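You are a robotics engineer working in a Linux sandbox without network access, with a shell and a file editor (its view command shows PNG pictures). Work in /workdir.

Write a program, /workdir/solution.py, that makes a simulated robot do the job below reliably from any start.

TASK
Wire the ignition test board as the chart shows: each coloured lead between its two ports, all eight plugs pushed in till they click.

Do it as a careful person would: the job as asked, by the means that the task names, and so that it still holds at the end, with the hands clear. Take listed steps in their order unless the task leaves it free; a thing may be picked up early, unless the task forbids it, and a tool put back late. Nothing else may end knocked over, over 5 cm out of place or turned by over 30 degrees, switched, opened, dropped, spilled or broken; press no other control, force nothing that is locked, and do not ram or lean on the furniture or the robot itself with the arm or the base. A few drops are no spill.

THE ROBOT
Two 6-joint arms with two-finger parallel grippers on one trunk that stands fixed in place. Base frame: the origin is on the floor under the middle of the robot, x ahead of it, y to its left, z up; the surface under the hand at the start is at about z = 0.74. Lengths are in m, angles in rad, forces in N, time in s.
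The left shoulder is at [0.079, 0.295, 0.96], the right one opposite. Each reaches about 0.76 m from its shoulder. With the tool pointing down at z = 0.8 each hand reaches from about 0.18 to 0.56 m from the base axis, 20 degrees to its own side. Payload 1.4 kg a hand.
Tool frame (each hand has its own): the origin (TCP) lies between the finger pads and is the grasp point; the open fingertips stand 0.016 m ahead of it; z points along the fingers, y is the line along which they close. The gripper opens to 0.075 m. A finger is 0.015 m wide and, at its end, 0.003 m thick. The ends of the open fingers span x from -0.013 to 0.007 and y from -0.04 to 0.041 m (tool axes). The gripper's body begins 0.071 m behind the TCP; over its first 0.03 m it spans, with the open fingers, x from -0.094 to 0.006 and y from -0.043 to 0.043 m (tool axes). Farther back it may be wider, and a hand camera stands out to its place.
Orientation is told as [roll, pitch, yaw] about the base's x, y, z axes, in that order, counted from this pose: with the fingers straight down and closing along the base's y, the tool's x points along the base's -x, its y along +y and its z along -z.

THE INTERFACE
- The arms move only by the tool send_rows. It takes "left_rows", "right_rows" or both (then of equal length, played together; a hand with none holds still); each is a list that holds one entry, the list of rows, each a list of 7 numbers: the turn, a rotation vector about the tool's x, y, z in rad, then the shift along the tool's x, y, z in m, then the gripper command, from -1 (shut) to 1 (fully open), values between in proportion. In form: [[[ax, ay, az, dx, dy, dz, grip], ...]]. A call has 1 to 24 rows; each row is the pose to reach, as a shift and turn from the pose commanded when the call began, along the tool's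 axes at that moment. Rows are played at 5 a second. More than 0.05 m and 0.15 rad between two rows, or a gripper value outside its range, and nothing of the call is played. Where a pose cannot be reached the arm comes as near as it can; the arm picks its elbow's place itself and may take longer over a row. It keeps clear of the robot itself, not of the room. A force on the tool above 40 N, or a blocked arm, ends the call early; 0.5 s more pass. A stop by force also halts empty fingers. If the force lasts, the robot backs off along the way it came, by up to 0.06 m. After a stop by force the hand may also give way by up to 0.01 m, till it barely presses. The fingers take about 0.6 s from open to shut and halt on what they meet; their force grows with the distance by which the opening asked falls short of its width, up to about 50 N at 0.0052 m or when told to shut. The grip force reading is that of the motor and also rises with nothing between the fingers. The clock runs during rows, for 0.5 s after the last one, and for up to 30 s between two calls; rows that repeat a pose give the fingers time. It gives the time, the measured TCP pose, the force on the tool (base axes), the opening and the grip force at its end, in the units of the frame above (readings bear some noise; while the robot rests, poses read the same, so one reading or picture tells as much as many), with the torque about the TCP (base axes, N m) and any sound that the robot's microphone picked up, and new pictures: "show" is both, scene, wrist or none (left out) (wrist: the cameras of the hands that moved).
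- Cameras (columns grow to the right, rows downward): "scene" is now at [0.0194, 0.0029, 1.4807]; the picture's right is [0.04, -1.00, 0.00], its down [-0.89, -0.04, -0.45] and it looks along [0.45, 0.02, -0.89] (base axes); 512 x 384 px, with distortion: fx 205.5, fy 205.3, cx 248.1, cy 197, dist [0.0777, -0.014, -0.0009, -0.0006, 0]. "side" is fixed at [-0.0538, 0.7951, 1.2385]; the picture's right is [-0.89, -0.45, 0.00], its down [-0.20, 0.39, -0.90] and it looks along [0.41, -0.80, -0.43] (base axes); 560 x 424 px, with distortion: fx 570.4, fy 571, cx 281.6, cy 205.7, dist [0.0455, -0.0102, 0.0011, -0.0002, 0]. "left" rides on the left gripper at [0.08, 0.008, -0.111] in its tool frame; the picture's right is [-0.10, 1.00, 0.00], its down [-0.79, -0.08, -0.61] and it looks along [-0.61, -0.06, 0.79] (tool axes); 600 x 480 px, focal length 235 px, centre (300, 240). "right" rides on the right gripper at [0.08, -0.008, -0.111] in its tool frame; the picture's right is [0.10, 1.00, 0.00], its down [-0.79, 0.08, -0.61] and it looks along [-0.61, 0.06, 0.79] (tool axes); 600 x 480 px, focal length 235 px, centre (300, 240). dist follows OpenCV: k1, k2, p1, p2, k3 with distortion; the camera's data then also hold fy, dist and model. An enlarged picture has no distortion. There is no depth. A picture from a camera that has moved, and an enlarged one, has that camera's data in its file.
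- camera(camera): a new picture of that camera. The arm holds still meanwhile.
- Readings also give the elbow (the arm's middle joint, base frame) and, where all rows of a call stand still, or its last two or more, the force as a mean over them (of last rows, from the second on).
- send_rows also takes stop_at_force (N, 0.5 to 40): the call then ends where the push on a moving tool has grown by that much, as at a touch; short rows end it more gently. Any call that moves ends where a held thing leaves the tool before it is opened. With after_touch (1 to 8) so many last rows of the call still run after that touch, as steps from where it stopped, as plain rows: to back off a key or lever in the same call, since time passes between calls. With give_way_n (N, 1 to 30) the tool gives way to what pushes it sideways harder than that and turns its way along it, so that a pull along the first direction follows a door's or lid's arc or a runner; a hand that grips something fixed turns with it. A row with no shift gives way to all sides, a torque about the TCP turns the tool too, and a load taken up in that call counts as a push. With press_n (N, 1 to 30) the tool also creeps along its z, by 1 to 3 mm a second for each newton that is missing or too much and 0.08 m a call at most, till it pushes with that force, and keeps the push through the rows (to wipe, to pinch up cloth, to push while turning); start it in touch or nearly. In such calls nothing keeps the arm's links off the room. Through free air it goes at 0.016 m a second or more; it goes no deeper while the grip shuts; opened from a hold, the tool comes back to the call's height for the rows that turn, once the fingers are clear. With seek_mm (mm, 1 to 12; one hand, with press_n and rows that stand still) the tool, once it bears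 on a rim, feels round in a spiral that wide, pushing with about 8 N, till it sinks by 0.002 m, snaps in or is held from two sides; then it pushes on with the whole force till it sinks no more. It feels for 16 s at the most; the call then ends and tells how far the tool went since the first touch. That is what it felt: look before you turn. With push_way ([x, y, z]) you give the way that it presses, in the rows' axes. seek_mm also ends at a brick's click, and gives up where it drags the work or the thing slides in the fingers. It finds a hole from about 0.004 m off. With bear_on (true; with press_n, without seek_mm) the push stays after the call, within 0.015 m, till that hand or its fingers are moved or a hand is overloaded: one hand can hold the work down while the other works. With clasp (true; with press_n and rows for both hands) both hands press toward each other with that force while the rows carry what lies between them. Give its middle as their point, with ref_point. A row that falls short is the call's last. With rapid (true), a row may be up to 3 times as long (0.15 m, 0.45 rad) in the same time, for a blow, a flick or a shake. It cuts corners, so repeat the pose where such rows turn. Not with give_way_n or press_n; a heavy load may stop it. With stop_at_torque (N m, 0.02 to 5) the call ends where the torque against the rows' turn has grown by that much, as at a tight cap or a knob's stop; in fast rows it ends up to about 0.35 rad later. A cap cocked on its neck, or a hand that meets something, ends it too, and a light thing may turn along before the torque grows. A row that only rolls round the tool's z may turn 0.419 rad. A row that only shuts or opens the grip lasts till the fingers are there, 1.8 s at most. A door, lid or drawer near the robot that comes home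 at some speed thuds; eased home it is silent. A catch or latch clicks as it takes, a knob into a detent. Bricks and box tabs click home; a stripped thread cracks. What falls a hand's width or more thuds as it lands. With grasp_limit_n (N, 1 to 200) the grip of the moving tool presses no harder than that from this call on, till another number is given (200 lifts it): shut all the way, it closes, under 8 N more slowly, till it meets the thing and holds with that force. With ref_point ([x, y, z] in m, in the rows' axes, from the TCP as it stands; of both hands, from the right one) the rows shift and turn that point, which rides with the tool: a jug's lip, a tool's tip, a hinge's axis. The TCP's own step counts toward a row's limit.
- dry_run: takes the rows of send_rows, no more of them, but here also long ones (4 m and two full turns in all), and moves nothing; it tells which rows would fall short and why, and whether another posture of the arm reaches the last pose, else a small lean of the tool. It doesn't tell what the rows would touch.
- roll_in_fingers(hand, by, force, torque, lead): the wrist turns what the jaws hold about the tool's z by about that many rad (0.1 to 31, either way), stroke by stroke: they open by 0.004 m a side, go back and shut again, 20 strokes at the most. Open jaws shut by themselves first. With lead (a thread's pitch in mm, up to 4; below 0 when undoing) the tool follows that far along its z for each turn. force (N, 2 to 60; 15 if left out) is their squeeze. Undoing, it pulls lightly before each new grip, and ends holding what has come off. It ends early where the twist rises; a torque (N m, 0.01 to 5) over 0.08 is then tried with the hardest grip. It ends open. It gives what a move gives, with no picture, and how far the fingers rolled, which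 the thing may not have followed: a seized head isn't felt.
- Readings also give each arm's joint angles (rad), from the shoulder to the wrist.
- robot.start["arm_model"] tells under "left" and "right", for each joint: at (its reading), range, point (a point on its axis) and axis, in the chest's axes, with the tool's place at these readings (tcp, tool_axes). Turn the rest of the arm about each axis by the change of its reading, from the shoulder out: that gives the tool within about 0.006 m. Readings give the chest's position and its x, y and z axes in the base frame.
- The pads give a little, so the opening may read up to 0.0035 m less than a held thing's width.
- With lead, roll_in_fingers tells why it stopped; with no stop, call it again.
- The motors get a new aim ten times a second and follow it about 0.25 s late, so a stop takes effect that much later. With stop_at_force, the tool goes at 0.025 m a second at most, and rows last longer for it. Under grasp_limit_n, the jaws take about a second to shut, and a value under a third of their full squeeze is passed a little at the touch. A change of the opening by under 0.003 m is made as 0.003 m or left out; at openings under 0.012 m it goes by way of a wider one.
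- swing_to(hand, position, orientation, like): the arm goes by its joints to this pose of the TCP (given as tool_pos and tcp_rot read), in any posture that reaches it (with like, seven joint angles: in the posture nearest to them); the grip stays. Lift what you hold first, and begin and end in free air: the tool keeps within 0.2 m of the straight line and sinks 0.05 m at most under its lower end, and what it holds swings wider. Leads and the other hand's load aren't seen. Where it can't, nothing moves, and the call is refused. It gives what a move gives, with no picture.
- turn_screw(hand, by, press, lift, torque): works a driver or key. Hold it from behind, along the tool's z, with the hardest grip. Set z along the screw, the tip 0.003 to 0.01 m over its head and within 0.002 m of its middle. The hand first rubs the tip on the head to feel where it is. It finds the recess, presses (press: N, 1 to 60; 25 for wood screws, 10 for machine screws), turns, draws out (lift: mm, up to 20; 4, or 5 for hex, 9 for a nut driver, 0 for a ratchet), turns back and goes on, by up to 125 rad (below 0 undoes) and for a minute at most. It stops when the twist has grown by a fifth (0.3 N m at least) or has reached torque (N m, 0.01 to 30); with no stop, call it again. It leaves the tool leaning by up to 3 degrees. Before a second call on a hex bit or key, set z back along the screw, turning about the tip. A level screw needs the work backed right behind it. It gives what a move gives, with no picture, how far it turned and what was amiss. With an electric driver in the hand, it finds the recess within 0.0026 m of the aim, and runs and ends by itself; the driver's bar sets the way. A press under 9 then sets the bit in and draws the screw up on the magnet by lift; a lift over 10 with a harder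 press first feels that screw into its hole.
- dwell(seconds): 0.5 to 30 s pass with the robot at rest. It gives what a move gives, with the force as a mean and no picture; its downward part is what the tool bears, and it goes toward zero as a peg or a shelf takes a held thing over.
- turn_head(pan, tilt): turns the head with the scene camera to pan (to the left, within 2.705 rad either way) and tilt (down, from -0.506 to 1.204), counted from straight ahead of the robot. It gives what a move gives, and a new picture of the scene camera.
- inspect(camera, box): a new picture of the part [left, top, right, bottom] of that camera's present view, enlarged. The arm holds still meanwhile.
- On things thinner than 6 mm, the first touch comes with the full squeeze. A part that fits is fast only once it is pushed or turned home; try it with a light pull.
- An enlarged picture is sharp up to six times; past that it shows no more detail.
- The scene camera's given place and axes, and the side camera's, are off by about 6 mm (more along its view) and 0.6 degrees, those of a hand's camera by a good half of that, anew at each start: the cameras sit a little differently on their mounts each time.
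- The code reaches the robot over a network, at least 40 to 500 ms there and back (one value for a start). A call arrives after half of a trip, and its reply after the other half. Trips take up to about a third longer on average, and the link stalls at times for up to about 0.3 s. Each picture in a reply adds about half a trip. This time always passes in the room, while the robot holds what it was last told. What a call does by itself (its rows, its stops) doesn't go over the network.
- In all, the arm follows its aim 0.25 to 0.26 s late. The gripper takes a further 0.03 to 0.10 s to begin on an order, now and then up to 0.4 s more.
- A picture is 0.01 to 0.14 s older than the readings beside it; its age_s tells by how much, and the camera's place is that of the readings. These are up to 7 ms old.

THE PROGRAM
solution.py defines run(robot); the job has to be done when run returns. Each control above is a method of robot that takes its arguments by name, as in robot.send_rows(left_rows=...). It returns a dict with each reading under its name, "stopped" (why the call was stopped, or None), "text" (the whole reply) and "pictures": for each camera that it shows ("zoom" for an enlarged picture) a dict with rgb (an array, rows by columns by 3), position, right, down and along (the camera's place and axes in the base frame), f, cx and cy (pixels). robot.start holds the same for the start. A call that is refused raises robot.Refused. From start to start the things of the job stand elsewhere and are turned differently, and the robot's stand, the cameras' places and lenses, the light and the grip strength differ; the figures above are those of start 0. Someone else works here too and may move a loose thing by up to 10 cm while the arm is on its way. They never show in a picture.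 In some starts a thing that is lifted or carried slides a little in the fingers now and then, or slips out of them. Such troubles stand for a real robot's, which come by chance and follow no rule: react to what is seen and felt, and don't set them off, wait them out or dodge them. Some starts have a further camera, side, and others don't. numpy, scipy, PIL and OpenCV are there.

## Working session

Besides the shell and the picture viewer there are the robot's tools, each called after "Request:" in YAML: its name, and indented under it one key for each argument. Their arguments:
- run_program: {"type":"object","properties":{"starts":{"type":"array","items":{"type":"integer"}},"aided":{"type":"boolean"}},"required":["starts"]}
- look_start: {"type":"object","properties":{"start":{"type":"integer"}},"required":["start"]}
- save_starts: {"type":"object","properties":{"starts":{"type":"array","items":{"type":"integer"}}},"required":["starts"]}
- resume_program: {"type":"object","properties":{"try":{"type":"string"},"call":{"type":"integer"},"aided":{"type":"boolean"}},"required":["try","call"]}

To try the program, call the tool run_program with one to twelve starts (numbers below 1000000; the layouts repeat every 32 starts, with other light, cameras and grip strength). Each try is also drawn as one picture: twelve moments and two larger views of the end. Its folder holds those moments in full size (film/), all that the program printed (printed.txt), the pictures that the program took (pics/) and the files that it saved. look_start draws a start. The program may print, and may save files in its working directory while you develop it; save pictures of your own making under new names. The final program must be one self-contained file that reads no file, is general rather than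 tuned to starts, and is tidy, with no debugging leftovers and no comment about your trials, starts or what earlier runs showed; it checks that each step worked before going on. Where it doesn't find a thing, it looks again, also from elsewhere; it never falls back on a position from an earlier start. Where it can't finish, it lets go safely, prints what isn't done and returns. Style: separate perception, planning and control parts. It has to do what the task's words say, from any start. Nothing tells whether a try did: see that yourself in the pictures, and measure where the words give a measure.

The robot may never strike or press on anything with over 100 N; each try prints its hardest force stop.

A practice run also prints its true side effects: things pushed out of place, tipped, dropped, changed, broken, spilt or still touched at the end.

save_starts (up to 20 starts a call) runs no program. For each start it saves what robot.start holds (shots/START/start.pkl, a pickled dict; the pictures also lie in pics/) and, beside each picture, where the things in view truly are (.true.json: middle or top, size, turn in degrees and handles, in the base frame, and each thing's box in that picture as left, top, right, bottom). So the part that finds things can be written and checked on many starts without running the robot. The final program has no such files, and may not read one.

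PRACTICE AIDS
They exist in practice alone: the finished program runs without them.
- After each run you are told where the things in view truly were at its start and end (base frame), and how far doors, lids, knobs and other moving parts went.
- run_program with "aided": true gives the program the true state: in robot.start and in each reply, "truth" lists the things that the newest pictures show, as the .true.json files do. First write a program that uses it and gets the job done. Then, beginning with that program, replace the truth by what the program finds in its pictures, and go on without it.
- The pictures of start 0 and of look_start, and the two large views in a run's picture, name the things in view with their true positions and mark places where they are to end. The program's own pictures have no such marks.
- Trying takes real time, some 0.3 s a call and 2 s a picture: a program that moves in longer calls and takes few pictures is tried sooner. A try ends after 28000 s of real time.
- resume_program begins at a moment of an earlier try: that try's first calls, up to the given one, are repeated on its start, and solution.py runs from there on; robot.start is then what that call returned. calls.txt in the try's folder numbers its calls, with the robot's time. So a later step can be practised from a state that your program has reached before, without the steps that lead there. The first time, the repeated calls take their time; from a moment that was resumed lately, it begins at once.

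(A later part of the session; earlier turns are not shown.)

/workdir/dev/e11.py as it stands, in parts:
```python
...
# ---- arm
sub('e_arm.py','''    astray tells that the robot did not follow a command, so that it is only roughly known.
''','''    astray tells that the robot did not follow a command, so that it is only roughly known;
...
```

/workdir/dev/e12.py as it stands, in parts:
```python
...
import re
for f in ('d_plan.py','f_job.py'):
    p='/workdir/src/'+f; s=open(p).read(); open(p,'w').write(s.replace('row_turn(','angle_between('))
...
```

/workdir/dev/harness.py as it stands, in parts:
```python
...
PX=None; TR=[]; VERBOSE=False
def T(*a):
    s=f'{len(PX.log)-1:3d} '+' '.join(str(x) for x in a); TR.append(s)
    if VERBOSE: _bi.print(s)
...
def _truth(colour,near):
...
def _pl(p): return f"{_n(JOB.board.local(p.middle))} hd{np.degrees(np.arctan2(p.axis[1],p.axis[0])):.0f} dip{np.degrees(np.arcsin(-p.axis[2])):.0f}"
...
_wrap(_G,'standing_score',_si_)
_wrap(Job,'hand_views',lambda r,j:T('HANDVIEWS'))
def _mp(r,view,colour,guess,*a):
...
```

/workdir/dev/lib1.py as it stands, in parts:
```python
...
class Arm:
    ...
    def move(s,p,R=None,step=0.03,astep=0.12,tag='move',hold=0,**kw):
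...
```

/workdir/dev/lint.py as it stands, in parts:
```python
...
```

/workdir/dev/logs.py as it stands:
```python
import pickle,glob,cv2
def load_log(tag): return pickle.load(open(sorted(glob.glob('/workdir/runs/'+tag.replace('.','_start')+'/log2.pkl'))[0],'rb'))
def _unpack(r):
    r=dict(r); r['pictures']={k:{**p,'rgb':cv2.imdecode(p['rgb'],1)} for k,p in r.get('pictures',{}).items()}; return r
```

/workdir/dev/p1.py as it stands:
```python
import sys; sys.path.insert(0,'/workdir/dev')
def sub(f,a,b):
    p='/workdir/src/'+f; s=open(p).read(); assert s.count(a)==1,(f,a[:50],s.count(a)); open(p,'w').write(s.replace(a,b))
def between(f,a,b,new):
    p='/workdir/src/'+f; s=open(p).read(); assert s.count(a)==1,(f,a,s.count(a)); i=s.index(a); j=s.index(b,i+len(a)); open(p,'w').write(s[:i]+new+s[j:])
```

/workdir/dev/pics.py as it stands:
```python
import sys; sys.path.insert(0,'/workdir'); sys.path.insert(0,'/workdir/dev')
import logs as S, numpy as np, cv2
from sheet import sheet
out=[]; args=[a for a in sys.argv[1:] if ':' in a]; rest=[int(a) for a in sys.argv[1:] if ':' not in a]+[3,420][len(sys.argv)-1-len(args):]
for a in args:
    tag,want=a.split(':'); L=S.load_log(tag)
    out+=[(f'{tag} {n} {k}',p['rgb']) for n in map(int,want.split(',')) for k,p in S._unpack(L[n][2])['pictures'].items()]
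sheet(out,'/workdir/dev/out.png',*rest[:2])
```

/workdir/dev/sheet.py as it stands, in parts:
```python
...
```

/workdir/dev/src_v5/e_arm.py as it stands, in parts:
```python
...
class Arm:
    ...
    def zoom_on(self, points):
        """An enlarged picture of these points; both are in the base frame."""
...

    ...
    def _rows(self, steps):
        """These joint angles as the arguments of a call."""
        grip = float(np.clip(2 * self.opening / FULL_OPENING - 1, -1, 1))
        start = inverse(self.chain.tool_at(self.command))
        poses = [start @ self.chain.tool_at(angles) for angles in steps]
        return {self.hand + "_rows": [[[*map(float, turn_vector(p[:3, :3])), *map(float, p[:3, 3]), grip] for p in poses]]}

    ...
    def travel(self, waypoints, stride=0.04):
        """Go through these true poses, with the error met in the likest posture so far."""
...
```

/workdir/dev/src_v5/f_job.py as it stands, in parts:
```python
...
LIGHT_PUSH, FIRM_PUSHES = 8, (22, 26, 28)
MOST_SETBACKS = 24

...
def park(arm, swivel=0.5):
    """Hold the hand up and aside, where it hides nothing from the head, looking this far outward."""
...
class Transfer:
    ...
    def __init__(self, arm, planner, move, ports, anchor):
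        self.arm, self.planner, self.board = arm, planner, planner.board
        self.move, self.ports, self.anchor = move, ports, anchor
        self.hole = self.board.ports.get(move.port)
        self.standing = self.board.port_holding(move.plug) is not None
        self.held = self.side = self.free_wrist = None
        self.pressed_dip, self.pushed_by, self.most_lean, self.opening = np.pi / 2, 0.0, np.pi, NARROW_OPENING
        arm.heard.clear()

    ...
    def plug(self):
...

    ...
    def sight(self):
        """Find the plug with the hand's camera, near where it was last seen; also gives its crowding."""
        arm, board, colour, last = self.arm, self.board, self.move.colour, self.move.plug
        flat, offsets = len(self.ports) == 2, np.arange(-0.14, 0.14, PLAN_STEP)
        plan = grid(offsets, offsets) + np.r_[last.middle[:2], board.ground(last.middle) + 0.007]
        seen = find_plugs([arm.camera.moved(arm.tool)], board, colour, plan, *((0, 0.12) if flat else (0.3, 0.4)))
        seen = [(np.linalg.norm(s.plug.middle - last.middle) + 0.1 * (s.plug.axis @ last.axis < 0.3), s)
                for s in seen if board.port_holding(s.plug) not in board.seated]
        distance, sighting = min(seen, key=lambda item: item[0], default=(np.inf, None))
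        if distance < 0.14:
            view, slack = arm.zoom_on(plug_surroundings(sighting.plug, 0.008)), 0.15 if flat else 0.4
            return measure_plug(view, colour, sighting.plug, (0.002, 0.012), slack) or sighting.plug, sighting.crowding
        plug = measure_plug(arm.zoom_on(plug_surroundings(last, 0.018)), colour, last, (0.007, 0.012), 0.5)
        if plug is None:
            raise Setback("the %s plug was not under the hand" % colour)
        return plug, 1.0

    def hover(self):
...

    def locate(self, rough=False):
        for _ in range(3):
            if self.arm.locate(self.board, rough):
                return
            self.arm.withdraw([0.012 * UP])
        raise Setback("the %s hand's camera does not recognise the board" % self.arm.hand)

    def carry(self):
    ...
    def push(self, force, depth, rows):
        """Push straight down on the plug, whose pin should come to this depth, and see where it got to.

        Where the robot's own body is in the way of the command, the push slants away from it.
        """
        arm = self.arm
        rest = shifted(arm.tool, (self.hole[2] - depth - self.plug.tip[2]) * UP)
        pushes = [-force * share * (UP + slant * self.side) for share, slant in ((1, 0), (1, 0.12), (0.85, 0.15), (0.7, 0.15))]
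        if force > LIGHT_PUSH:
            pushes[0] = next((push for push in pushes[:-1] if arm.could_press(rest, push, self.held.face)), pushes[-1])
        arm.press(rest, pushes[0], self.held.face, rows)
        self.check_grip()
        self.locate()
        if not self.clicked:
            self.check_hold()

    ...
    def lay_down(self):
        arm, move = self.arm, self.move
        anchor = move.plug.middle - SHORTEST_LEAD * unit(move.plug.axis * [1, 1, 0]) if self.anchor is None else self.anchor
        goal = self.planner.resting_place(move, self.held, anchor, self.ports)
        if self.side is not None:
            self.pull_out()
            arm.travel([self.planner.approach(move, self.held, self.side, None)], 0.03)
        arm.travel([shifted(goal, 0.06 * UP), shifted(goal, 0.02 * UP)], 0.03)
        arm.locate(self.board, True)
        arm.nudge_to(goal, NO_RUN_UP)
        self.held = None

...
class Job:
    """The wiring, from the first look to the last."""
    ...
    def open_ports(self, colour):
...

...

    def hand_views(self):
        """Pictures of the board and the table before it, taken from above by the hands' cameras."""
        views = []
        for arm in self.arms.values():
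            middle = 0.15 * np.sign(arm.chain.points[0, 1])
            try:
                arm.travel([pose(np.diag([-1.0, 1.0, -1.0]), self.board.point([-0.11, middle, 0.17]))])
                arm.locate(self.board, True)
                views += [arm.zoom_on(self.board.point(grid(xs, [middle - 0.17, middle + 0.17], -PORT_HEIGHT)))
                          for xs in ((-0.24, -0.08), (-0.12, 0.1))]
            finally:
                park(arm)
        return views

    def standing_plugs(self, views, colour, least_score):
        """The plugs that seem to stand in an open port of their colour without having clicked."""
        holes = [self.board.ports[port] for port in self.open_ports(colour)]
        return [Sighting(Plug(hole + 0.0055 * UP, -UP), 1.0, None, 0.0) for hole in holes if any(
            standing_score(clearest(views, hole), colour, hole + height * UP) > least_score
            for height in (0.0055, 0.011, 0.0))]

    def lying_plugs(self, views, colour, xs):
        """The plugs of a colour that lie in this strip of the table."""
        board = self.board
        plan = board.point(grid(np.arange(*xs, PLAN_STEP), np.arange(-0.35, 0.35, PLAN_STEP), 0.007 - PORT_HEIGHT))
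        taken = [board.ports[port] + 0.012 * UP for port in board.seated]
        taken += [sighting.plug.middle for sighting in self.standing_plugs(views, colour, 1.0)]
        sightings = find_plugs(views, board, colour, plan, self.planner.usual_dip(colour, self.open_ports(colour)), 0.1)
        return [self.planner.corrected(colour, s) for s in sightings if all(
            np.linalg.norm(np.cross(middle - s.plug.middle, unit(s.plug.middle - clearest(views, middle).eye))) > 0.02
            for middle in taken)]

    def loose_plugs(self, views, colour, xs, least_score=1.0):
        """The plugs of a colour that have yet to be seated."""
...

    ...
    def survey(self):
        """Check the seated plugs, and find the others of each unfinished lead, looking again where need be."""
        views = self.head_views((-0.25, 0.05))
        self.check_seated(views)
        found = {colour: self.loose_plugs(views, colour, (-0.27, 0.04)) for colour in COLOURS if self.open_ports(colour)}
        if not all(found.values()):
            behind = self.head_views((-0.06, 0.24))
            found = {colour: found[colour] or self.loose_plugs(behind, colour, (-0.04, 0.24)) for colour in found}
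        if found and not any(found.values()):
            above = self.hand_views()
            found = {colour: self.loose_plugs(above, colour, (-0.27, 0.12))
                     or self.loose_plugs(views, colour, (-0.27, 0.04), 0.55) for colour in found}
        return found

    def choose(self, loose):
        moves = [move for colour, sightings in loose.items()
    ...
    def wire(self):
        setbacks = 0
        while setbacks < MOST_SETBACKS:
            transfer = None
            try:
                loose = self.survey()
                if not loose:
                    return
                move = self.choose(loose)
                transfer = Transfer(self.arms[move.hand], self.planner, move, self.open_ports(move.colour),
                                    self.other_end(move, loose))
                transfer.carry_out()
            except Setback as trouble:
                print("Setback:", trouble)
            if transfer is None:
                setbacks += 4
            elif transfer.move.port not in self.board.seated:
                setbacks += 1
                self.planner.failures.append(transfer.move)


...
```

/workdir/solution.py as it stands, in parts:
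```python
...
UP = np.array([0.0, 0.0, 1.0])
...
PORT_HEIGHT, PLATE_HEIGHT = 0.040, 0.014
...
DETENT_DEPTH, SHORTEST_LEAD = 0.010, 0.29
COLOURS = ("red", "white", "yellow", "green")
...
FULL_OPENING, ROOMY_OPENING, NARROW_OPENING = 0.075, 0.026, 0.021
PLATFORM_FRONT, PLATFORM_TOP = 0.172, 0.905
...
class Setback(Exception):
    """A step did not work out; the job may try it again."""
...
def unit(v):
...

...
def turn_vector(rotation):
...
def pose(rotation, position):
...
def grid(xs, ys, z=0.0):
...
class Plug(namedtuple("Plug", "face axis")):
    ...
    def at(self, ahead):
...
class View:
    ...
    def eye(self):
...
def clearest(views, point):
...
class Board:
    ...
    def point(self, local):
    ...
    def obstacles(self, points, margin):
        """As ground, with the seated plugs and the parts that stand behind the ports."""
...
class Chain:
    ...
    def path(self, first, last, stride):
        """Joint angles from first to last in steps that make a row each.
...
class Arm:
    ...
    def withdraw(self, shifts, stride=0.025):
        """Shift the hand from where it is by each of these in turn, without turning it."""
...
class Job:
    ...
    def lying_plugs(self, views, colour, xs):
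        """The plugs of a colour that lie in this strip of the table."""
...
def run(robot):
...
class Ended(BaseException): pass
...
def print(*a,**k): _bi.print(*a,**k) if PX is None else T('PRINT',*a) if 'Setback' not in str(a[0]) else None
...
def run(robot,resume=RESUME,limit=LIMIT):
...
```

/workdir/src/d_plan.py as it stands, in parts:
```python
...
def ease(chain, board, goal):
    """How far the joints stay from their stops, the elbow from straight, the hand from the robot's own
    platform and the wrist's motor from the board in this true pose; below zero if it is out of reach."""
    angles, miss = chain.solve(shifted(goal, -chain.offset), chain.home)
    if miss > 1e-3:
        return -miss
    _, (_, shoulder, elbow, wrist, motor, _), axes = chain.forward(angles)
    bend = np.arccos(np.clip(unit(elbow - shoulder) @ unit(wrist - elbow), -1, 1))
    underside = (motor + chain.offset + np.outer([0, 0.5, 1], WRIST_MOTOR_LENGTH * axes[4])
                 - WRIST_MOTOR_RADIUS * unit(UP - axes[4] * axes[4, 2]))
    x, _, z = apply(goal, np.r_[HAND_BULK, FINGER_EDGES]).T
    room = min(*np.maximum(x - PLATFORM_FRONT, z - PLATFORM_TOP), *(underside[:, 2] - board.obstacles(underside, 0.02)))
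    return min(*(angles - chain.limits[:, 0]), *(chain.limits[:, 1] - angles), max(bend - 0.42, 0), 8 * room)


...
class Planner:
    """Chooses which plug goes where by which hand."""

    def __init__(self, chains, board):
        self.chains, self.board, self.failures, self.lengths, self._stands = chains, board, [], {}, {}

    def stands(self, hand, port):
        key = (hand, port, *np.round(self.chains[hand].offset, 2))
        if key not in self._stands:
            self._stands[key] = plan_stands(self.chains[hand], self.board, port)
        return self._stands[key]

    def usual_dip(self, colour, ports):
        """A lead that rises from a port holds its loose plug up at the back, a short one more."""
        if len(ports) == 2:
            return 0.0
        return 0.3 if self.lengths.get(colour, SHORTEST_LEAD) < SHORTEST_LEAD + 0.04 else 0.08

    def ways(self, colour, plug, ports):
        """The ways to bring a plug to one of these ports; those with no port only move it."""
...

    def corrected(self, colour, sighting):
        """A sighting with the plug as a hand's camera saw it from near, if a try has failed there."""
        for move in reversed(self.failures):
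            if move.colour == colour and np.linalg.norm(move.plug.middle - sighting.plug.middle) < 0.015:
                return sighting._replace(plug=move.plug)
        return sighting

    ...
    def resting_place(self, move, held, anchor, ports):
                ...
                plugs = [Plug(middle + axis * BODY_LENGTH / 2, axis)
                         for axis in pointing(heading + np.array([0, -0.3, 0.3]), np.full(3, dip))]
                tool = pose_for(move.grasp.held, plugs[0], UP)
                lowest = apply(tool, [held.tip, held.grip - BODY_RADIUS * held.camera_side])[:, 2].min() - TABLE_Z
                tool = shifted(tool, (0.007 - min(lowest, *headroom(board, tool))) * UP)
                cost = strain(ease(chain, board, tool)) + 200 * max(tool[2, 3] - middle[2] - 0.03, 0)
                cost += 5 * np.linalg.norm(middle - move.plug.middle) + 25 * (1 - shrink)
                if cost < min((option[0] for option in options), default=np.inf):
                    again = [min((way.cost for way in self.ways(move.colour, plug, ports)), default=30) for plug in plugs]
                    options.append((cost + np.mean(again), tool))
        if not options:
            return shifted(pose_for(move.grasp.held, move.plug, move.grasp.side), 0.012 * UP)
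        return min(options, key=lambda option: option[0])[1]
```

View /workdir/dev/out.png

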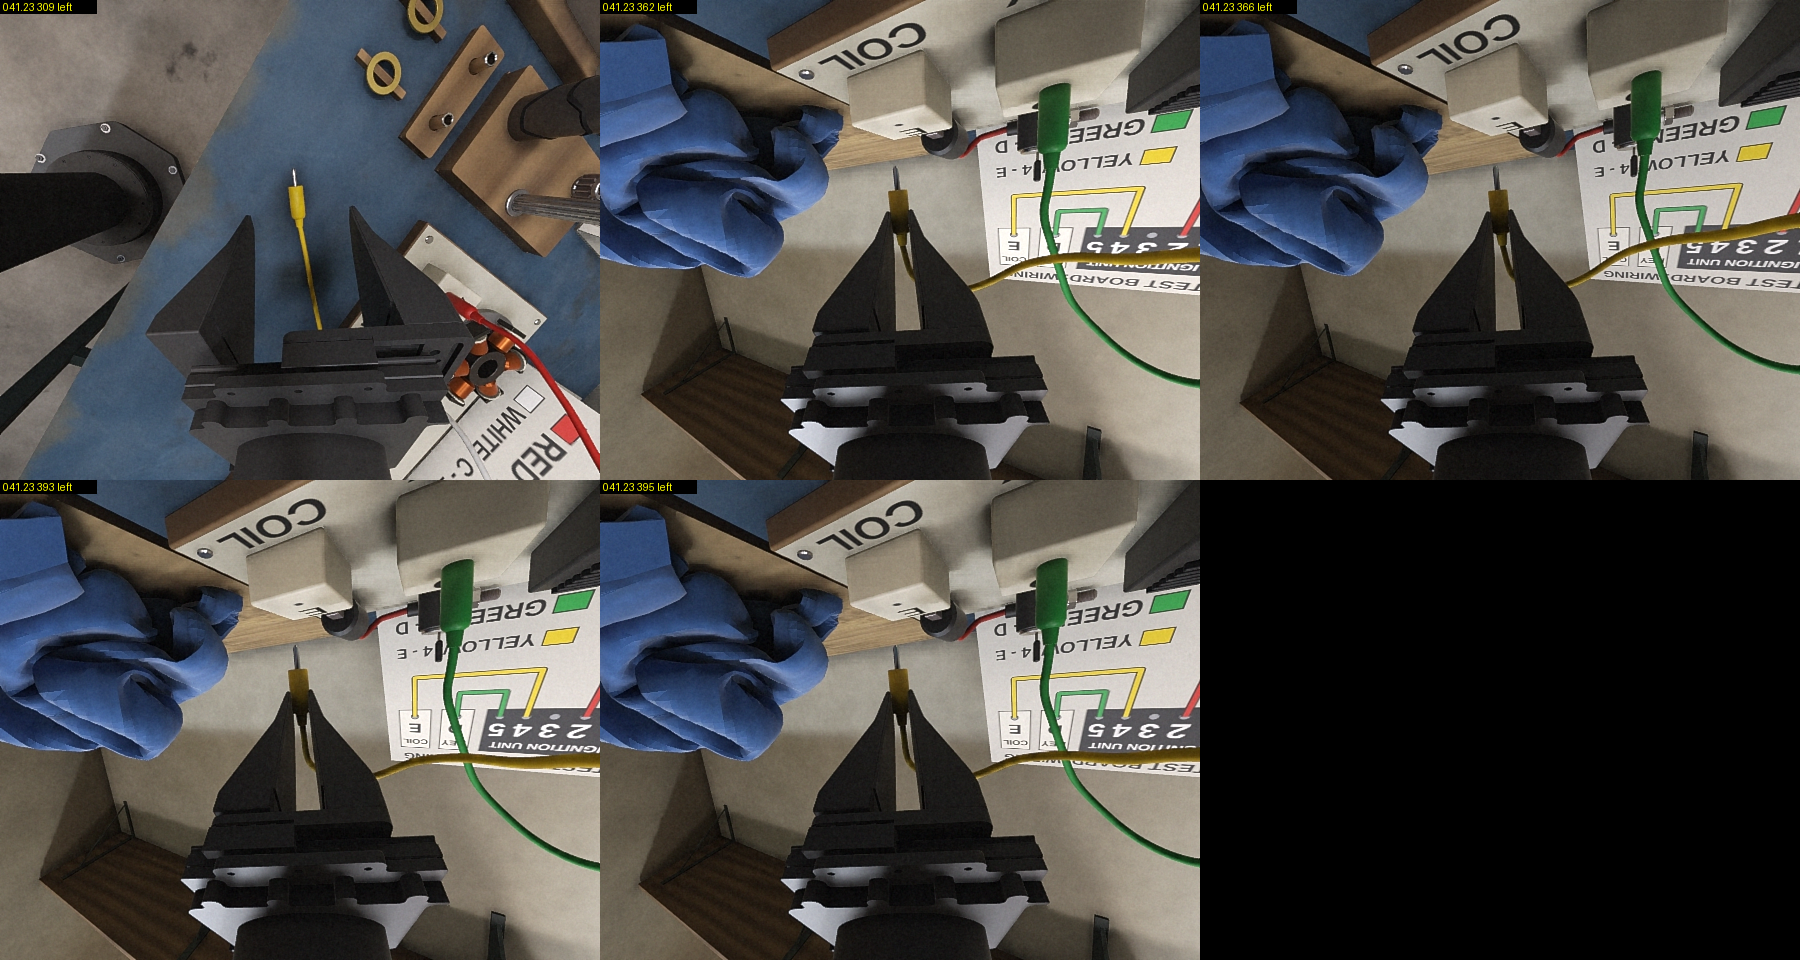

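```bash
cd /workdir/dev; cat > ed.py <<'EOF'
from p1 import *
sub('f_job.py','''    def locate(self, rough=False):
        for _ in range(3):
            if self.arm.locate(self.board, rough):
                return
            self.arm.withdraw([0.012 * UP])
        raise''','''    def locate(self, rough=False):
        """Find the hand's place by the board, if need be from a little higher and, in free air, farther back."""
        for _ in range(3):
            if self.arm.locate(self.board, rough) or self.clicked:
                return
            self.arm.withdraw([0.012 * UP + (0.025 * self.side if rough else 0)])
        raise''')
sub('f_job.py','MOST_SETBACKS = 24','MOST_SETBACKS = 40')
sub('f_job.py','setbacks += 4','setbacks += 8')
sub('f_job.py','''        pushes = [-force * share * (UP + slant * self.side) for share, slant in ((1, 0), (1, 0.12), (0.85, 0.15), (0.7, 0.15))]
''','''        pushes = [-force * share * (UP + slant * self.side)
                  for share, slant in ((1, 0), (1, 0.12), (0.85, 0.15), (0.7, 0.15))]
''')
sub('f_job.py','''        arm, move = self.arm, self.move
        anchor = move.plug.middle - SHORTEST_LEAD * unit(move.plug.axis * [1, 1, 0]) if self.anchor is None else self.anchor
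''','''        arm, move, anchor = self.arm, self.move, self.anchor
        if anchor is None:
            anchor = move.plug.middle - SHORTEST_LEAD * unit(move.plug.axis * [1, 1, 0])
''')
sub('f_job.py','''        found = {colour: self.loose_plugs(views, colour, (-0.27, 0.04)) for colour in COLOURS if self.open_ports(colour)}
''','''        found = {colour: self.loose_plugs(views, colour, (-0.27, 0.04))
                 for colour in COLOURS if self.open_ports(colour)}
''')
sub('d_plan.py','''    room = min(*np.maximum(x - PLATFORM_FRONT, z - PLATFORM_TOP), *(underside[:, 2] - board.obstacles(underside, 0.02)))
''','''    room = min(np.maximum(x - PLATFORM_FRONT, z - PLATFORM_TOP).min(),
               (underside[:, 2] - board.obstacles(underside, 0.02)).min())
''')
sub('d_plan.py','''                    again = [min((way.cost for way in self.ways(move.colour, plug, ports)), default=30) for plug in plugs]
''','''                    again = [min([30] + [way.cost for way in self.ways(move.colour, plug, ports)]) for plug in plugs]
''')
EOF
python3 ed.py; ./build.sh final; python3 lint.py; cat >> harness.py <<'EOF'
BLIND=[]
_lp=Job.loose_plugs
def _loose(self,views,colour,*a):
    if BLIND and len(PX.log)>BLIND[0] and views[0].eye[2]>1.3: return []
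    r=_lp(self,views,colour,*a)
    if BLIND and len(PX.log)>BLIND[0]: T('found',colour,[_pl(s.plug)+_truth(colour,s.plug.at(-.006)) for s in r])
    return r
Job.loose_plugs=_loose
EOF
./build.sh dev "'041'" 205; echo "BLIND.append(125)" >> ../solution.py
```

```text
undefined set()
unused set()
long [1283] 1928
```

Request:
resume_program:
  try: "041_start11"
  call: 128
  aided: true

```text
start 11: the program ran to its end; ended at 333 s after 77 calls; force stops 0; side effects: ig red lead b is still touched; picture: runs/044_start11/film.png
truly, at the start (base frame, m): red lead middle [0.285, 0.042, 0.742]; red bullet plug middle [0.296, 0.241, 0.746], turned 5.0 degrees; red bullet plug middle [0.274, -0.157, 0.746], turned 176.0 degrees; white lead middle [0.343, 0.102, 0.742]; white bullet plug middle [0.343, 0.261, 0.746], turned 178.0 degrees; white bullet plug middle [0.344, -0.057, 0.746], turned 9.0 degrees; yellow lead middle [0.384, 0.021, 0.742]; yellow bullet plug middle [0.375, 0.217, 0.746], turned 175.0 degrees; yellow bullet plug middle [0.427, -0.172, 0.746], turned -171.0 degrees; green lead middle [0.396, 0.018, 0.746]; green bullet plug middle [0.416, 0.176, 0.746], turned 176.0 degrees; green bullet plug middle [0.351, -0.134, 0.746], turned -18.0 degrees; thrust washer middle [0.332, 0.4, 0.748], turned 90.0 degrees; case dowel middle [0.39, 0.4, 0.754], turned 90.0 degrees; countershaft middle [0.5, 0.395, 0.795], turned 90.0 degrees; shift drum middle [0.45, 0.445, 0.791], turned 90.0 degrees
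truly, at the end (base frame, m): red lead middle [0.462, 0.177, 0.83]; red bullet plug middle [0.483, 0.288, 0.786], turned -179.0 degrees; red bullet plug middle [0.342, 0.063, 0.791], turned -60.0 degrees; white lead middle [0.493, 0.168, 0.873]; white bullet plug middle [0.483, 0.212, 0.786], turned 179.0 degrees; white bullet plug middle [0.483, 0.141, 0.786], turned -38.0 degrees; yellow lead middle [0.385, 0.022, 0.742]; yellow bullet plug middle [0.374, 0.219, 0.746], turned 176.0 degrees; yellow bullet plug middle [0.427, -0.172, 0.746], turned -169.0 degrees; green lead middle [0.49, -0.008, 0.836]; green bullet plug middle [0.428, 0.054, 0.753], turned -113.0 degrees; green bullet plug middle [0.483, -0.08, 0.786], turned -55.0 degrees; blue work t-shirt middle [0.469, -0.357, 0.783], its own corners (two of the hem, then the upper outer ends) [[0.585, -0.391, 0.742], [0.515, -0.249, 0.742], [0.464, -0.279, 0.749], [0.493, -0.399, 0.741]], the middle of its top edge [0.401, -0.253, 0.745], 12% lying open; thrust washer middle [0.332, 0.4, 0.748], turned 90.0 degrees; case dowel middle [0.39, 0.4, 0.754], turned 90.0 degrees; countershaft middle [0.5, 0.395, 0.795], turned 90.0 degrees
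resuming ('041.11', 128) 0.0012
seated 4 calls 206 setbacks 0 rests 0
```

```bash
cd /workdir; awk '$1>=128' runs/044_start11/trace.txt | grep -E "found|HAND|CHOOSE|TXT|SETB|NOLOC" | cut -c1-250; python3 dev/pics.py 044.11:133,134,138,139 2 700; sed -n 1283p solution.py
```

```text
140 HANDVIEWS
140 found red ['[-209.1 -217.0 -36.9] hd-93 dip-0truth-err[0.1 -0.8 -2.9] dip0', '[-187.5 169.8 -36.0] hd87 dip4truth-err[0.3 -0.4 -2.4] dip0']
140 found yellow ['[-109.0 147.9 -36.0] hd87 dip1truth-err[0.8 -0.2 -2.1] dip0', '[-57.3 -231.3 -33.8] hd-74 dip1truth-err[0.8 0.1 0.1] dip0']
140 found green []
140 CHOOSE t=238 left red A 3.71 [-187.5 169.8 -36.0] hd87 dip4 truth-err[0.3 -0.4 -2.4] dip0 lean33 roll-0 c0.0 crowd [0.0, 0.0, 0.0, 0.0]
174 TXT ['heard: snap']
192 HANDVIEWS
192 found red ['[-134.3 -1.5 -38.0] hd-148 dip6truth-err[1.2 -2.6 -4.6] dip1']
192 found yellow ['[-57.2 -231.3 -33.8] hd-74 dip2truth-err[0.9 0.1 0.1] dip0', '[-108.8 148.0 -36.8] hd87 dip0truth-err[1.1 -0.2 -2.8] dip0']
192 found green []
192 CHOOSE t=313 left red 2 -23.51 [-134.3 -1.5 -38.0] hd-148 dip6 truth-err[1.2 -2.6 -4.6] dip1 lean25 roll12 c1.3 crowd [1.0, 0.0, 0.0]
        return {self.hand + "_rows": [[[*map(float, turn_vector(p[:3, :3])), *map(float, p[:3, 3]), grip] for p in poses]]}
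```

View /workdir/dev/out.png

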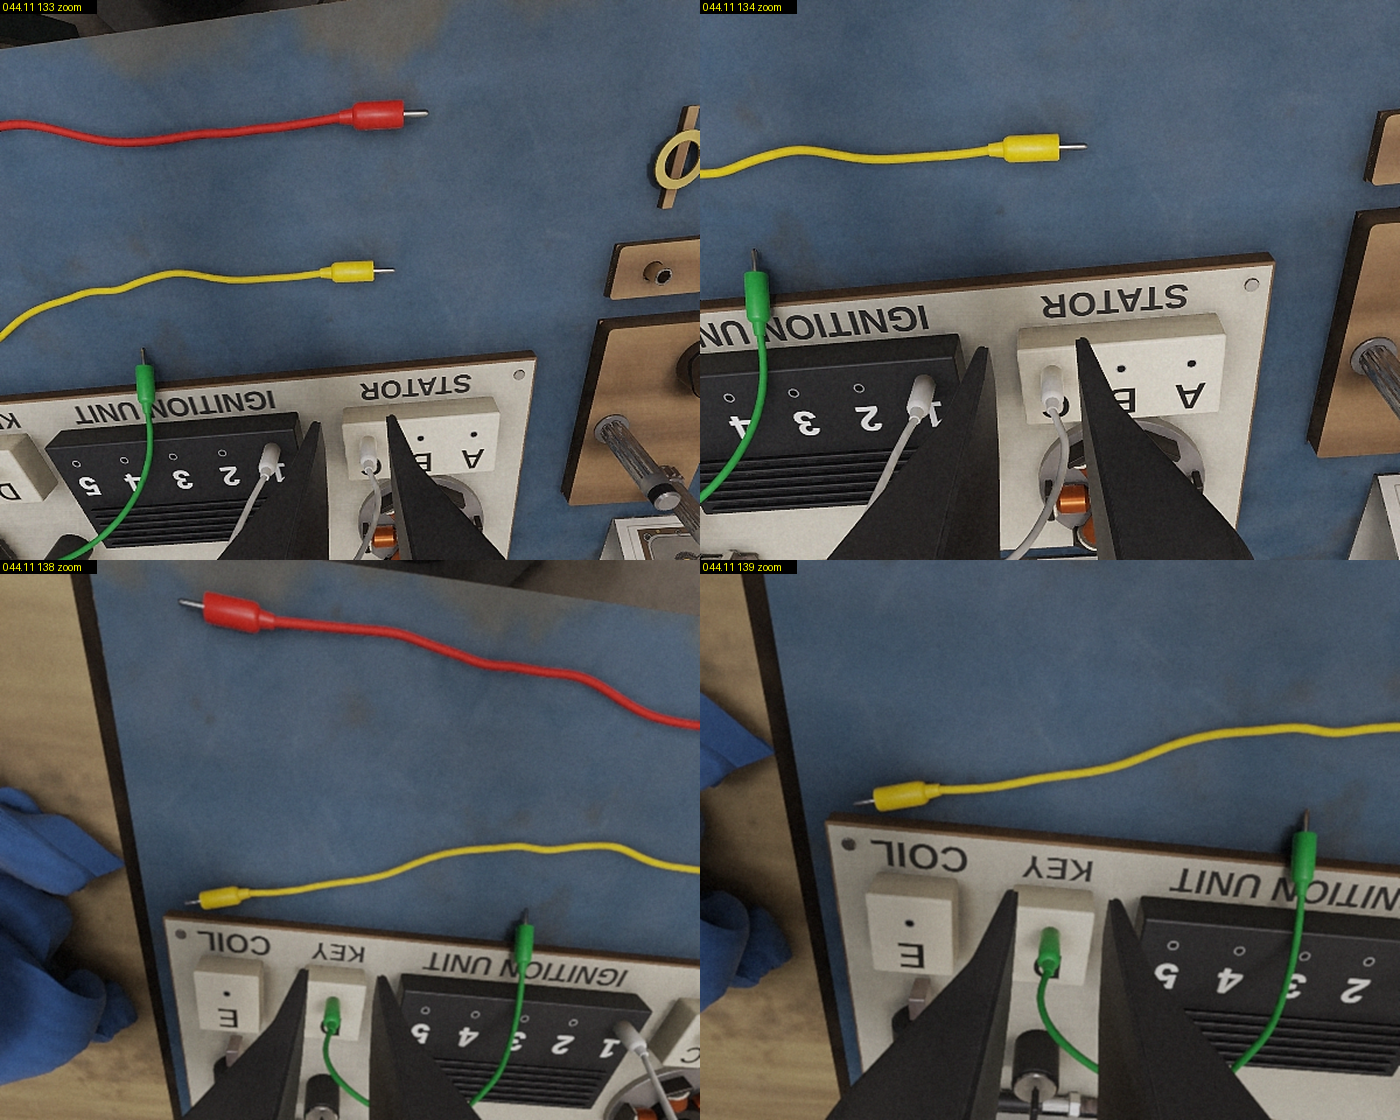

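```bash
cd /workdir/dev; cat > t75.py <<'EOF'
import sys,time; sys.path.insert(0,'/workdir')
import solution as S, numpy as np
from builtins import print
hv=S.Job.hand_views; keep={}
def h(job):
    r=hv(job); keep['v']=r; raise S.Ended()
S.Job.hand_views=h
S.run(None,resume=('044.11',141)); V=keep['v']; job=S.JOB
mc=S.match_colour
def m(*a):
    r=mc(*a); print('  mc',S._pl(r[0]),round(r[1],2)); return r
S.match_colour=m
for g in (V,V[:2],V[2:],*[[v] for v in V]):
    print(len(g),[S._pl(s.plug) for s in job.lying_plugs(g,'green',(-0.27,0.12))])
EOF
python3 t75.py
```

```text
seated 3 calls 141 setbacks 0 rests 0
  mc [-15.0 23.1 9.0] hd78 dip17 0.06
  mc [-17.4 -33.6 -16.8] hd-86 dip17 0.07
  mc [-16.6 -44.4 9.2] hd-86 dip17 0.06
  mc [-12.8 22.8 9.3] hd75 dip17 0.06
  mc [6.0 -145.3 9.5] hd177 dip17 0.86
  mc [5.4 33.2 9.3] hd-114 dip17 -0.0
  mc [80.8 -109.8 -16.7] hd96 dip17 0.03
  mc [65.6 28.4 9.2] hd62 dip17 -0.0
4 []
  mc [-48.4 -14.1 -29.9] hd169 dip17 0.89
  mc [-20.9 -12.4 -5.2] hd-50 dip50 0.6
  mc [-18.1 -13.1 -4.8] hd-47 dip47 0.55
  mc [65.4 -76.4 2.2] hd120 dip17 0.57
  mc [111.5 -134.3 -17.6] hd-52 dip17 0.72
2 ['[-47.0 -14.8 -30.1] hd169 dip18', '[116.6 -137.4 -17.4] hd-55 dip15', '[-18.4 -22.8 -17.2] hd-112 dip17', '[56.9 -66.8 9.1] hd-47 dip16']
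  mc [-48.5 -7.9 -29.4] hd-171 dip17 0.84
  mc [-20.7 -7.8 -6.3] hd46 dip51 0.6
  mc [-10.7 -12.0 8.7] hd177 dip17 0.55
  mc [6.0 -145.3 9.5] hd177 dip17 0.86
  mc [-3.6 -11.8 9.4] hd178 dip17 0.51
  mc [60.2 -9.1 6.8] hd149 dip17 0.53
  mc [94.0 -134.0 -16.7] hd16 dip17 0.6
2 ['[-47.7 -7.8 -29.9] hd-170 dip16', '[105.8 -130.2 -16.9] hd13 dip17', '[-17.9 -3.8 -13.8] hd99 dip14', '[55.7 -11.2 9.5] hd149 dip17']
  mc [-48.4 -14.1 -29.9] hd169 dip17 0.89
  mc [-20.9 -12.4 -5.2] hd-50 dip50 0.6
  mc [-18.1 -13.1 -4.8] hd-47 dip47 0.55
  mc [65.4 -76.4 2.2] hd120 dip17 0.57
  mc [111.5 -134.3 -17.6] hd-52 dip17 0.72
1 ['[-47.0 -14.8 -30.1] hd169 dip18', '[116.6 -137.4 -17.4] hd-55 dip15', '[-18.4 -22.8 -17.2] hd-112 dip17', '[56.9 -66.8 9.1] hd-47 dip16']
  mc [-48.3 -14.1 -29.7] hd169 dip17 0.93
  mc [38.9 -48.4 9.0] hd133 dip17 0.59
  mc [86.1 -94.0 -17.7] hd-46 dip17 0.71
1 ['[-47.8 -13.7 -28.1] hd170 dip19', '[59.3 -70.1 9.4] hd-47 dip18']
  mc [-48.5 -7.9 -29.4] hd-171 dip17 0.84
  mc [-20.7 -7.8 -6.3] hd46 dip51 0.6
  mc [-10.7 -12.0 8.7] hd177 dip17 0.55
  mc [6.3 -145.1 9.2] hd177 dip17 0.85
  mc [-6.9 -9.3 8.9] hd27 dip17 0.54
  mc [66.3 -3.5 -2.1] hd149 dip16 0.54
  mc [93.9 -134.1 -17.1] hd16 dip17 0.62
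1 ['[-47.7 -7.8 -29.9] hd-170 dip16', '[127.4 -122.1 -16.9] hd5 dip16', '[-17.9 -3.8 -13.8] hd99 dip14', '[54.9 -9.7 9.6] hd106 dip17']
  mc [-48.1 -8.0 -29.8] hd-170 dip17 0.87
  mc [6.4 -145.3 8.6] hd178 dip17 0.85
  mc [67.9 -2.2 -5.2] hd150 dip17 0.47
  mc [94.0 -134.1 -16.7] hd17 dip17 0.6
1 ['[-48.8 -9.2 -27.3] hd-169 dip16', '[187.4 -100.7 -30.6] hd35 dip19', '[59.0 -9.7 9.2] hd80 dip18']
```

```bash
cd /workdir/dev; cat > ed.py <<'EOF'
from p1 import *
between('f_job.py','    def hand_views(self):','    def standing_plugs','''    def hand_views(self, arm):
        """Pictures of half the board and the table before it, taken from above by a hand's camera."""
        middle = 0.15 * np.sign(arm.chain.points[0, 1])
        try:
            arm.travel([pose(np.diag([-1.0, 1.0, -1.0]), self.board.point([-0.11, middle, 0.17]))])
            arm.locate(self.board, True)
            return [arm.zoom_on(self.board.point(grid(xs, [middle - 0.17, middle + 0.17], -PORT_HEIGHT)))
                    for xs in ((-0.24, -0.08), (-0.12, 0.1))]
        finally:
            park(arm)

''')
between('f_job.py','        if found and not any(found.values()):','        return found','''        if found and not any(found.values()):
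            above = [self.hand_views(arm) for arm in self.arms.values()]
            for colour in found:
                options = [self.loose_plugs(half, colour, (-0.27, 0.12)) for half in above]
                options.append(self.loose_plugs(views, colour, (-0.27, 0.04), 0.55))
                found[colour] = max(options, key=lambda sightings: sum(s.score for s in sightings))
''')
sub('f_job.py','''        return [self.planner.corrected(colour, s) for s in sightings if all(
            np.linalg.norm(np.cross(middle - s.plug.middle, unit(s.plug.middle - clearest(views, middle).eye))) > 0.02
            for middle in taken)]
''','''        return [self.planner.corrected(colour, s) for s in sightings if not self.planner.mistaken(s.plug) and all(
            np.linalg.norm(np.cross(middle - s.plug.middle, unit(s.plug.middle - views[0].eye))) > 0.02
            for middle in taken)]
''')
sub('f_job.py','''        if plug is None:
            raise Setback("the %s plug was not under the hand" % colour)
''','''        if plug is None:
            self.planner.empty_places.append(last.middle)
            raise Setback("the %s plug was not under the hand" % colour)
''')
sub('f_job.py','''                setbacks += 8
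''','''                setbacks += 8
                self.planner.empty_places.clear()
''')
sub('d_plan.py','''    """Chooses which plug goes where by which hand."""

    def __init__(self, chains, board):
        self.chains, self.board, self.failures, self.lengths, self._stands = chains, board, [], {}, {}
''','''    """Chooses which plug goes where by which hand.

    failures are the moves that seated nothing; at empty_places a hand looked for a plug in vain.
    """

    def __init__(self, chains, board):
        self.chains, self.board = chains, board
        self.failures, self.empty_places, self.lengths, self._stands = [], [], {}, {}
''')
sub('d_plan.py','''    def corrected(self''','''    def mistaken(self, plug):
        """Whether what looks like this plug has twice turned out to be none."""
        return sum(np.linalg.norm(place - plug.middle) < 0.015 for place in self.empty_places) > 1

    def corrected(self''')
sub('e_arm.py','''        return {self.hand + "_rows": [[[*map(float, turn_vector(p[:3, :3])), *map(float, p[:3, 3]), grip] for p in poses]]}
''','''        return {self.hand + "_rows": [[np.r_[turn_vector(p[:3, :3]), p[:3, 3], grip].tolist() for p in poses]]}
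''')
sub('e_arm.py','''        grip = float(np.clip(2 * self.opening / FULL_OPENING - 1, -1, 1))''','''        grip = np.clip(2 * self.opening / FULL_OPENING - 1, -1, 1)''')
EOF
python3 ed.py; ./build.sh final; python3 lint.py; sed -i "s/_wrap(Job,'hand_views',lambda r,j:/_wrap(Job,'hand_views',lambda r,*j:/" harness.py; ./build.sh dev; echo "BLIND.append(125)" >> ../solution.py; python3 - <<'EOF'
import sys; sys.path.insert(0,'/workdir')
import solution as S
from builtins import print
S.run(None,resume=('044.11',140)); print('\n'.join(l[:200] for l in S.TR[-14:]))
EOF
./build.sh dev None 900
```

```text
undefined set()
unused set()
long [] 1937
seated 3 calls 141 setbacks 0 rests 0
123  loc tip[-0.0 -0.2 -14.8] tilt[-3.9 0.0]
124  grip 0.021 0.0211
132  loc  err[5.9 9.4 3.1][0.2 -0.0 1.8]
135 HANDVIEWS
137  loc  err[8.4 3.3 1.3][-0.2 1.0 0.8]
140 HANDVIEWS
140 found red ['[-187.5 169.8 -36.0] hd87 dip4truth-err[0.3 -0.4 -2.4] dip0']
140 found red ['[-209.1 -217.0 -36.9] hd-93 dip-0truth-err[0.1 -0.8 -2.9] dip0', '[95.9 191.0 -20.0] hd87 dip2truth-err[283.7 20.8 13.7] dip0']
140 found yellow ['[-109.0 147.9 -36.0] hd87 dip1truth-err[0.8 -0.2 -2.1] dip0']
140 found yellow ['[-57.3 -231.3 -33.8] hd-74 dip1truth-err[0.8 0.1 0.1] dip0']
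140 found green ['[-47.0 -14.8 -30.1] hd169 dip18truth-err[3.0 -2.7 -4.9] dip39']
140 found green ['[-47.7 -7.8 -29.9] hd-170 dip16truth-err[2.2 2.2 -4.6] dip39']
140 CHOOSE t=238 right green 5 -5.85 [-47.0 -14.8 -30.1] hd169 dip18 truth-err[3.0 -2.7 -4.9] dip39 lean-20 roll0 c23.9 crowd [0.0, 0.0, 0.0, 0.0]
140 ended
```

```bash
cd /workdir/dev; cat > ed.py <<'EOF'
from p1 import *
sub('f_job.py','''            self.planner.empty_places.append(last.middle)
''','''            self.planner.empty_places.append(self.first_seen)
''')
sub('f_job.py','''            if plug is None:
                raise Setback("lost sight''','''            if plug is None:
                self.planner.empty_places.append(self.first_seen)
                raise Setback("lost sight''')
sub('f_job.py','''        self.hole = self.board.ports.get(move.port)
''','''        self.hole, self.first_seen = self.board.ports.get(move.port), move.plug.middle
''')
EOF
python3 ed.py; ./build.sh final; python3 lint.py; ./build.sh dev None 1000; cp ../solution.py sol045.py
```

```text
undefined set()
unused set()
long [] 1938
```

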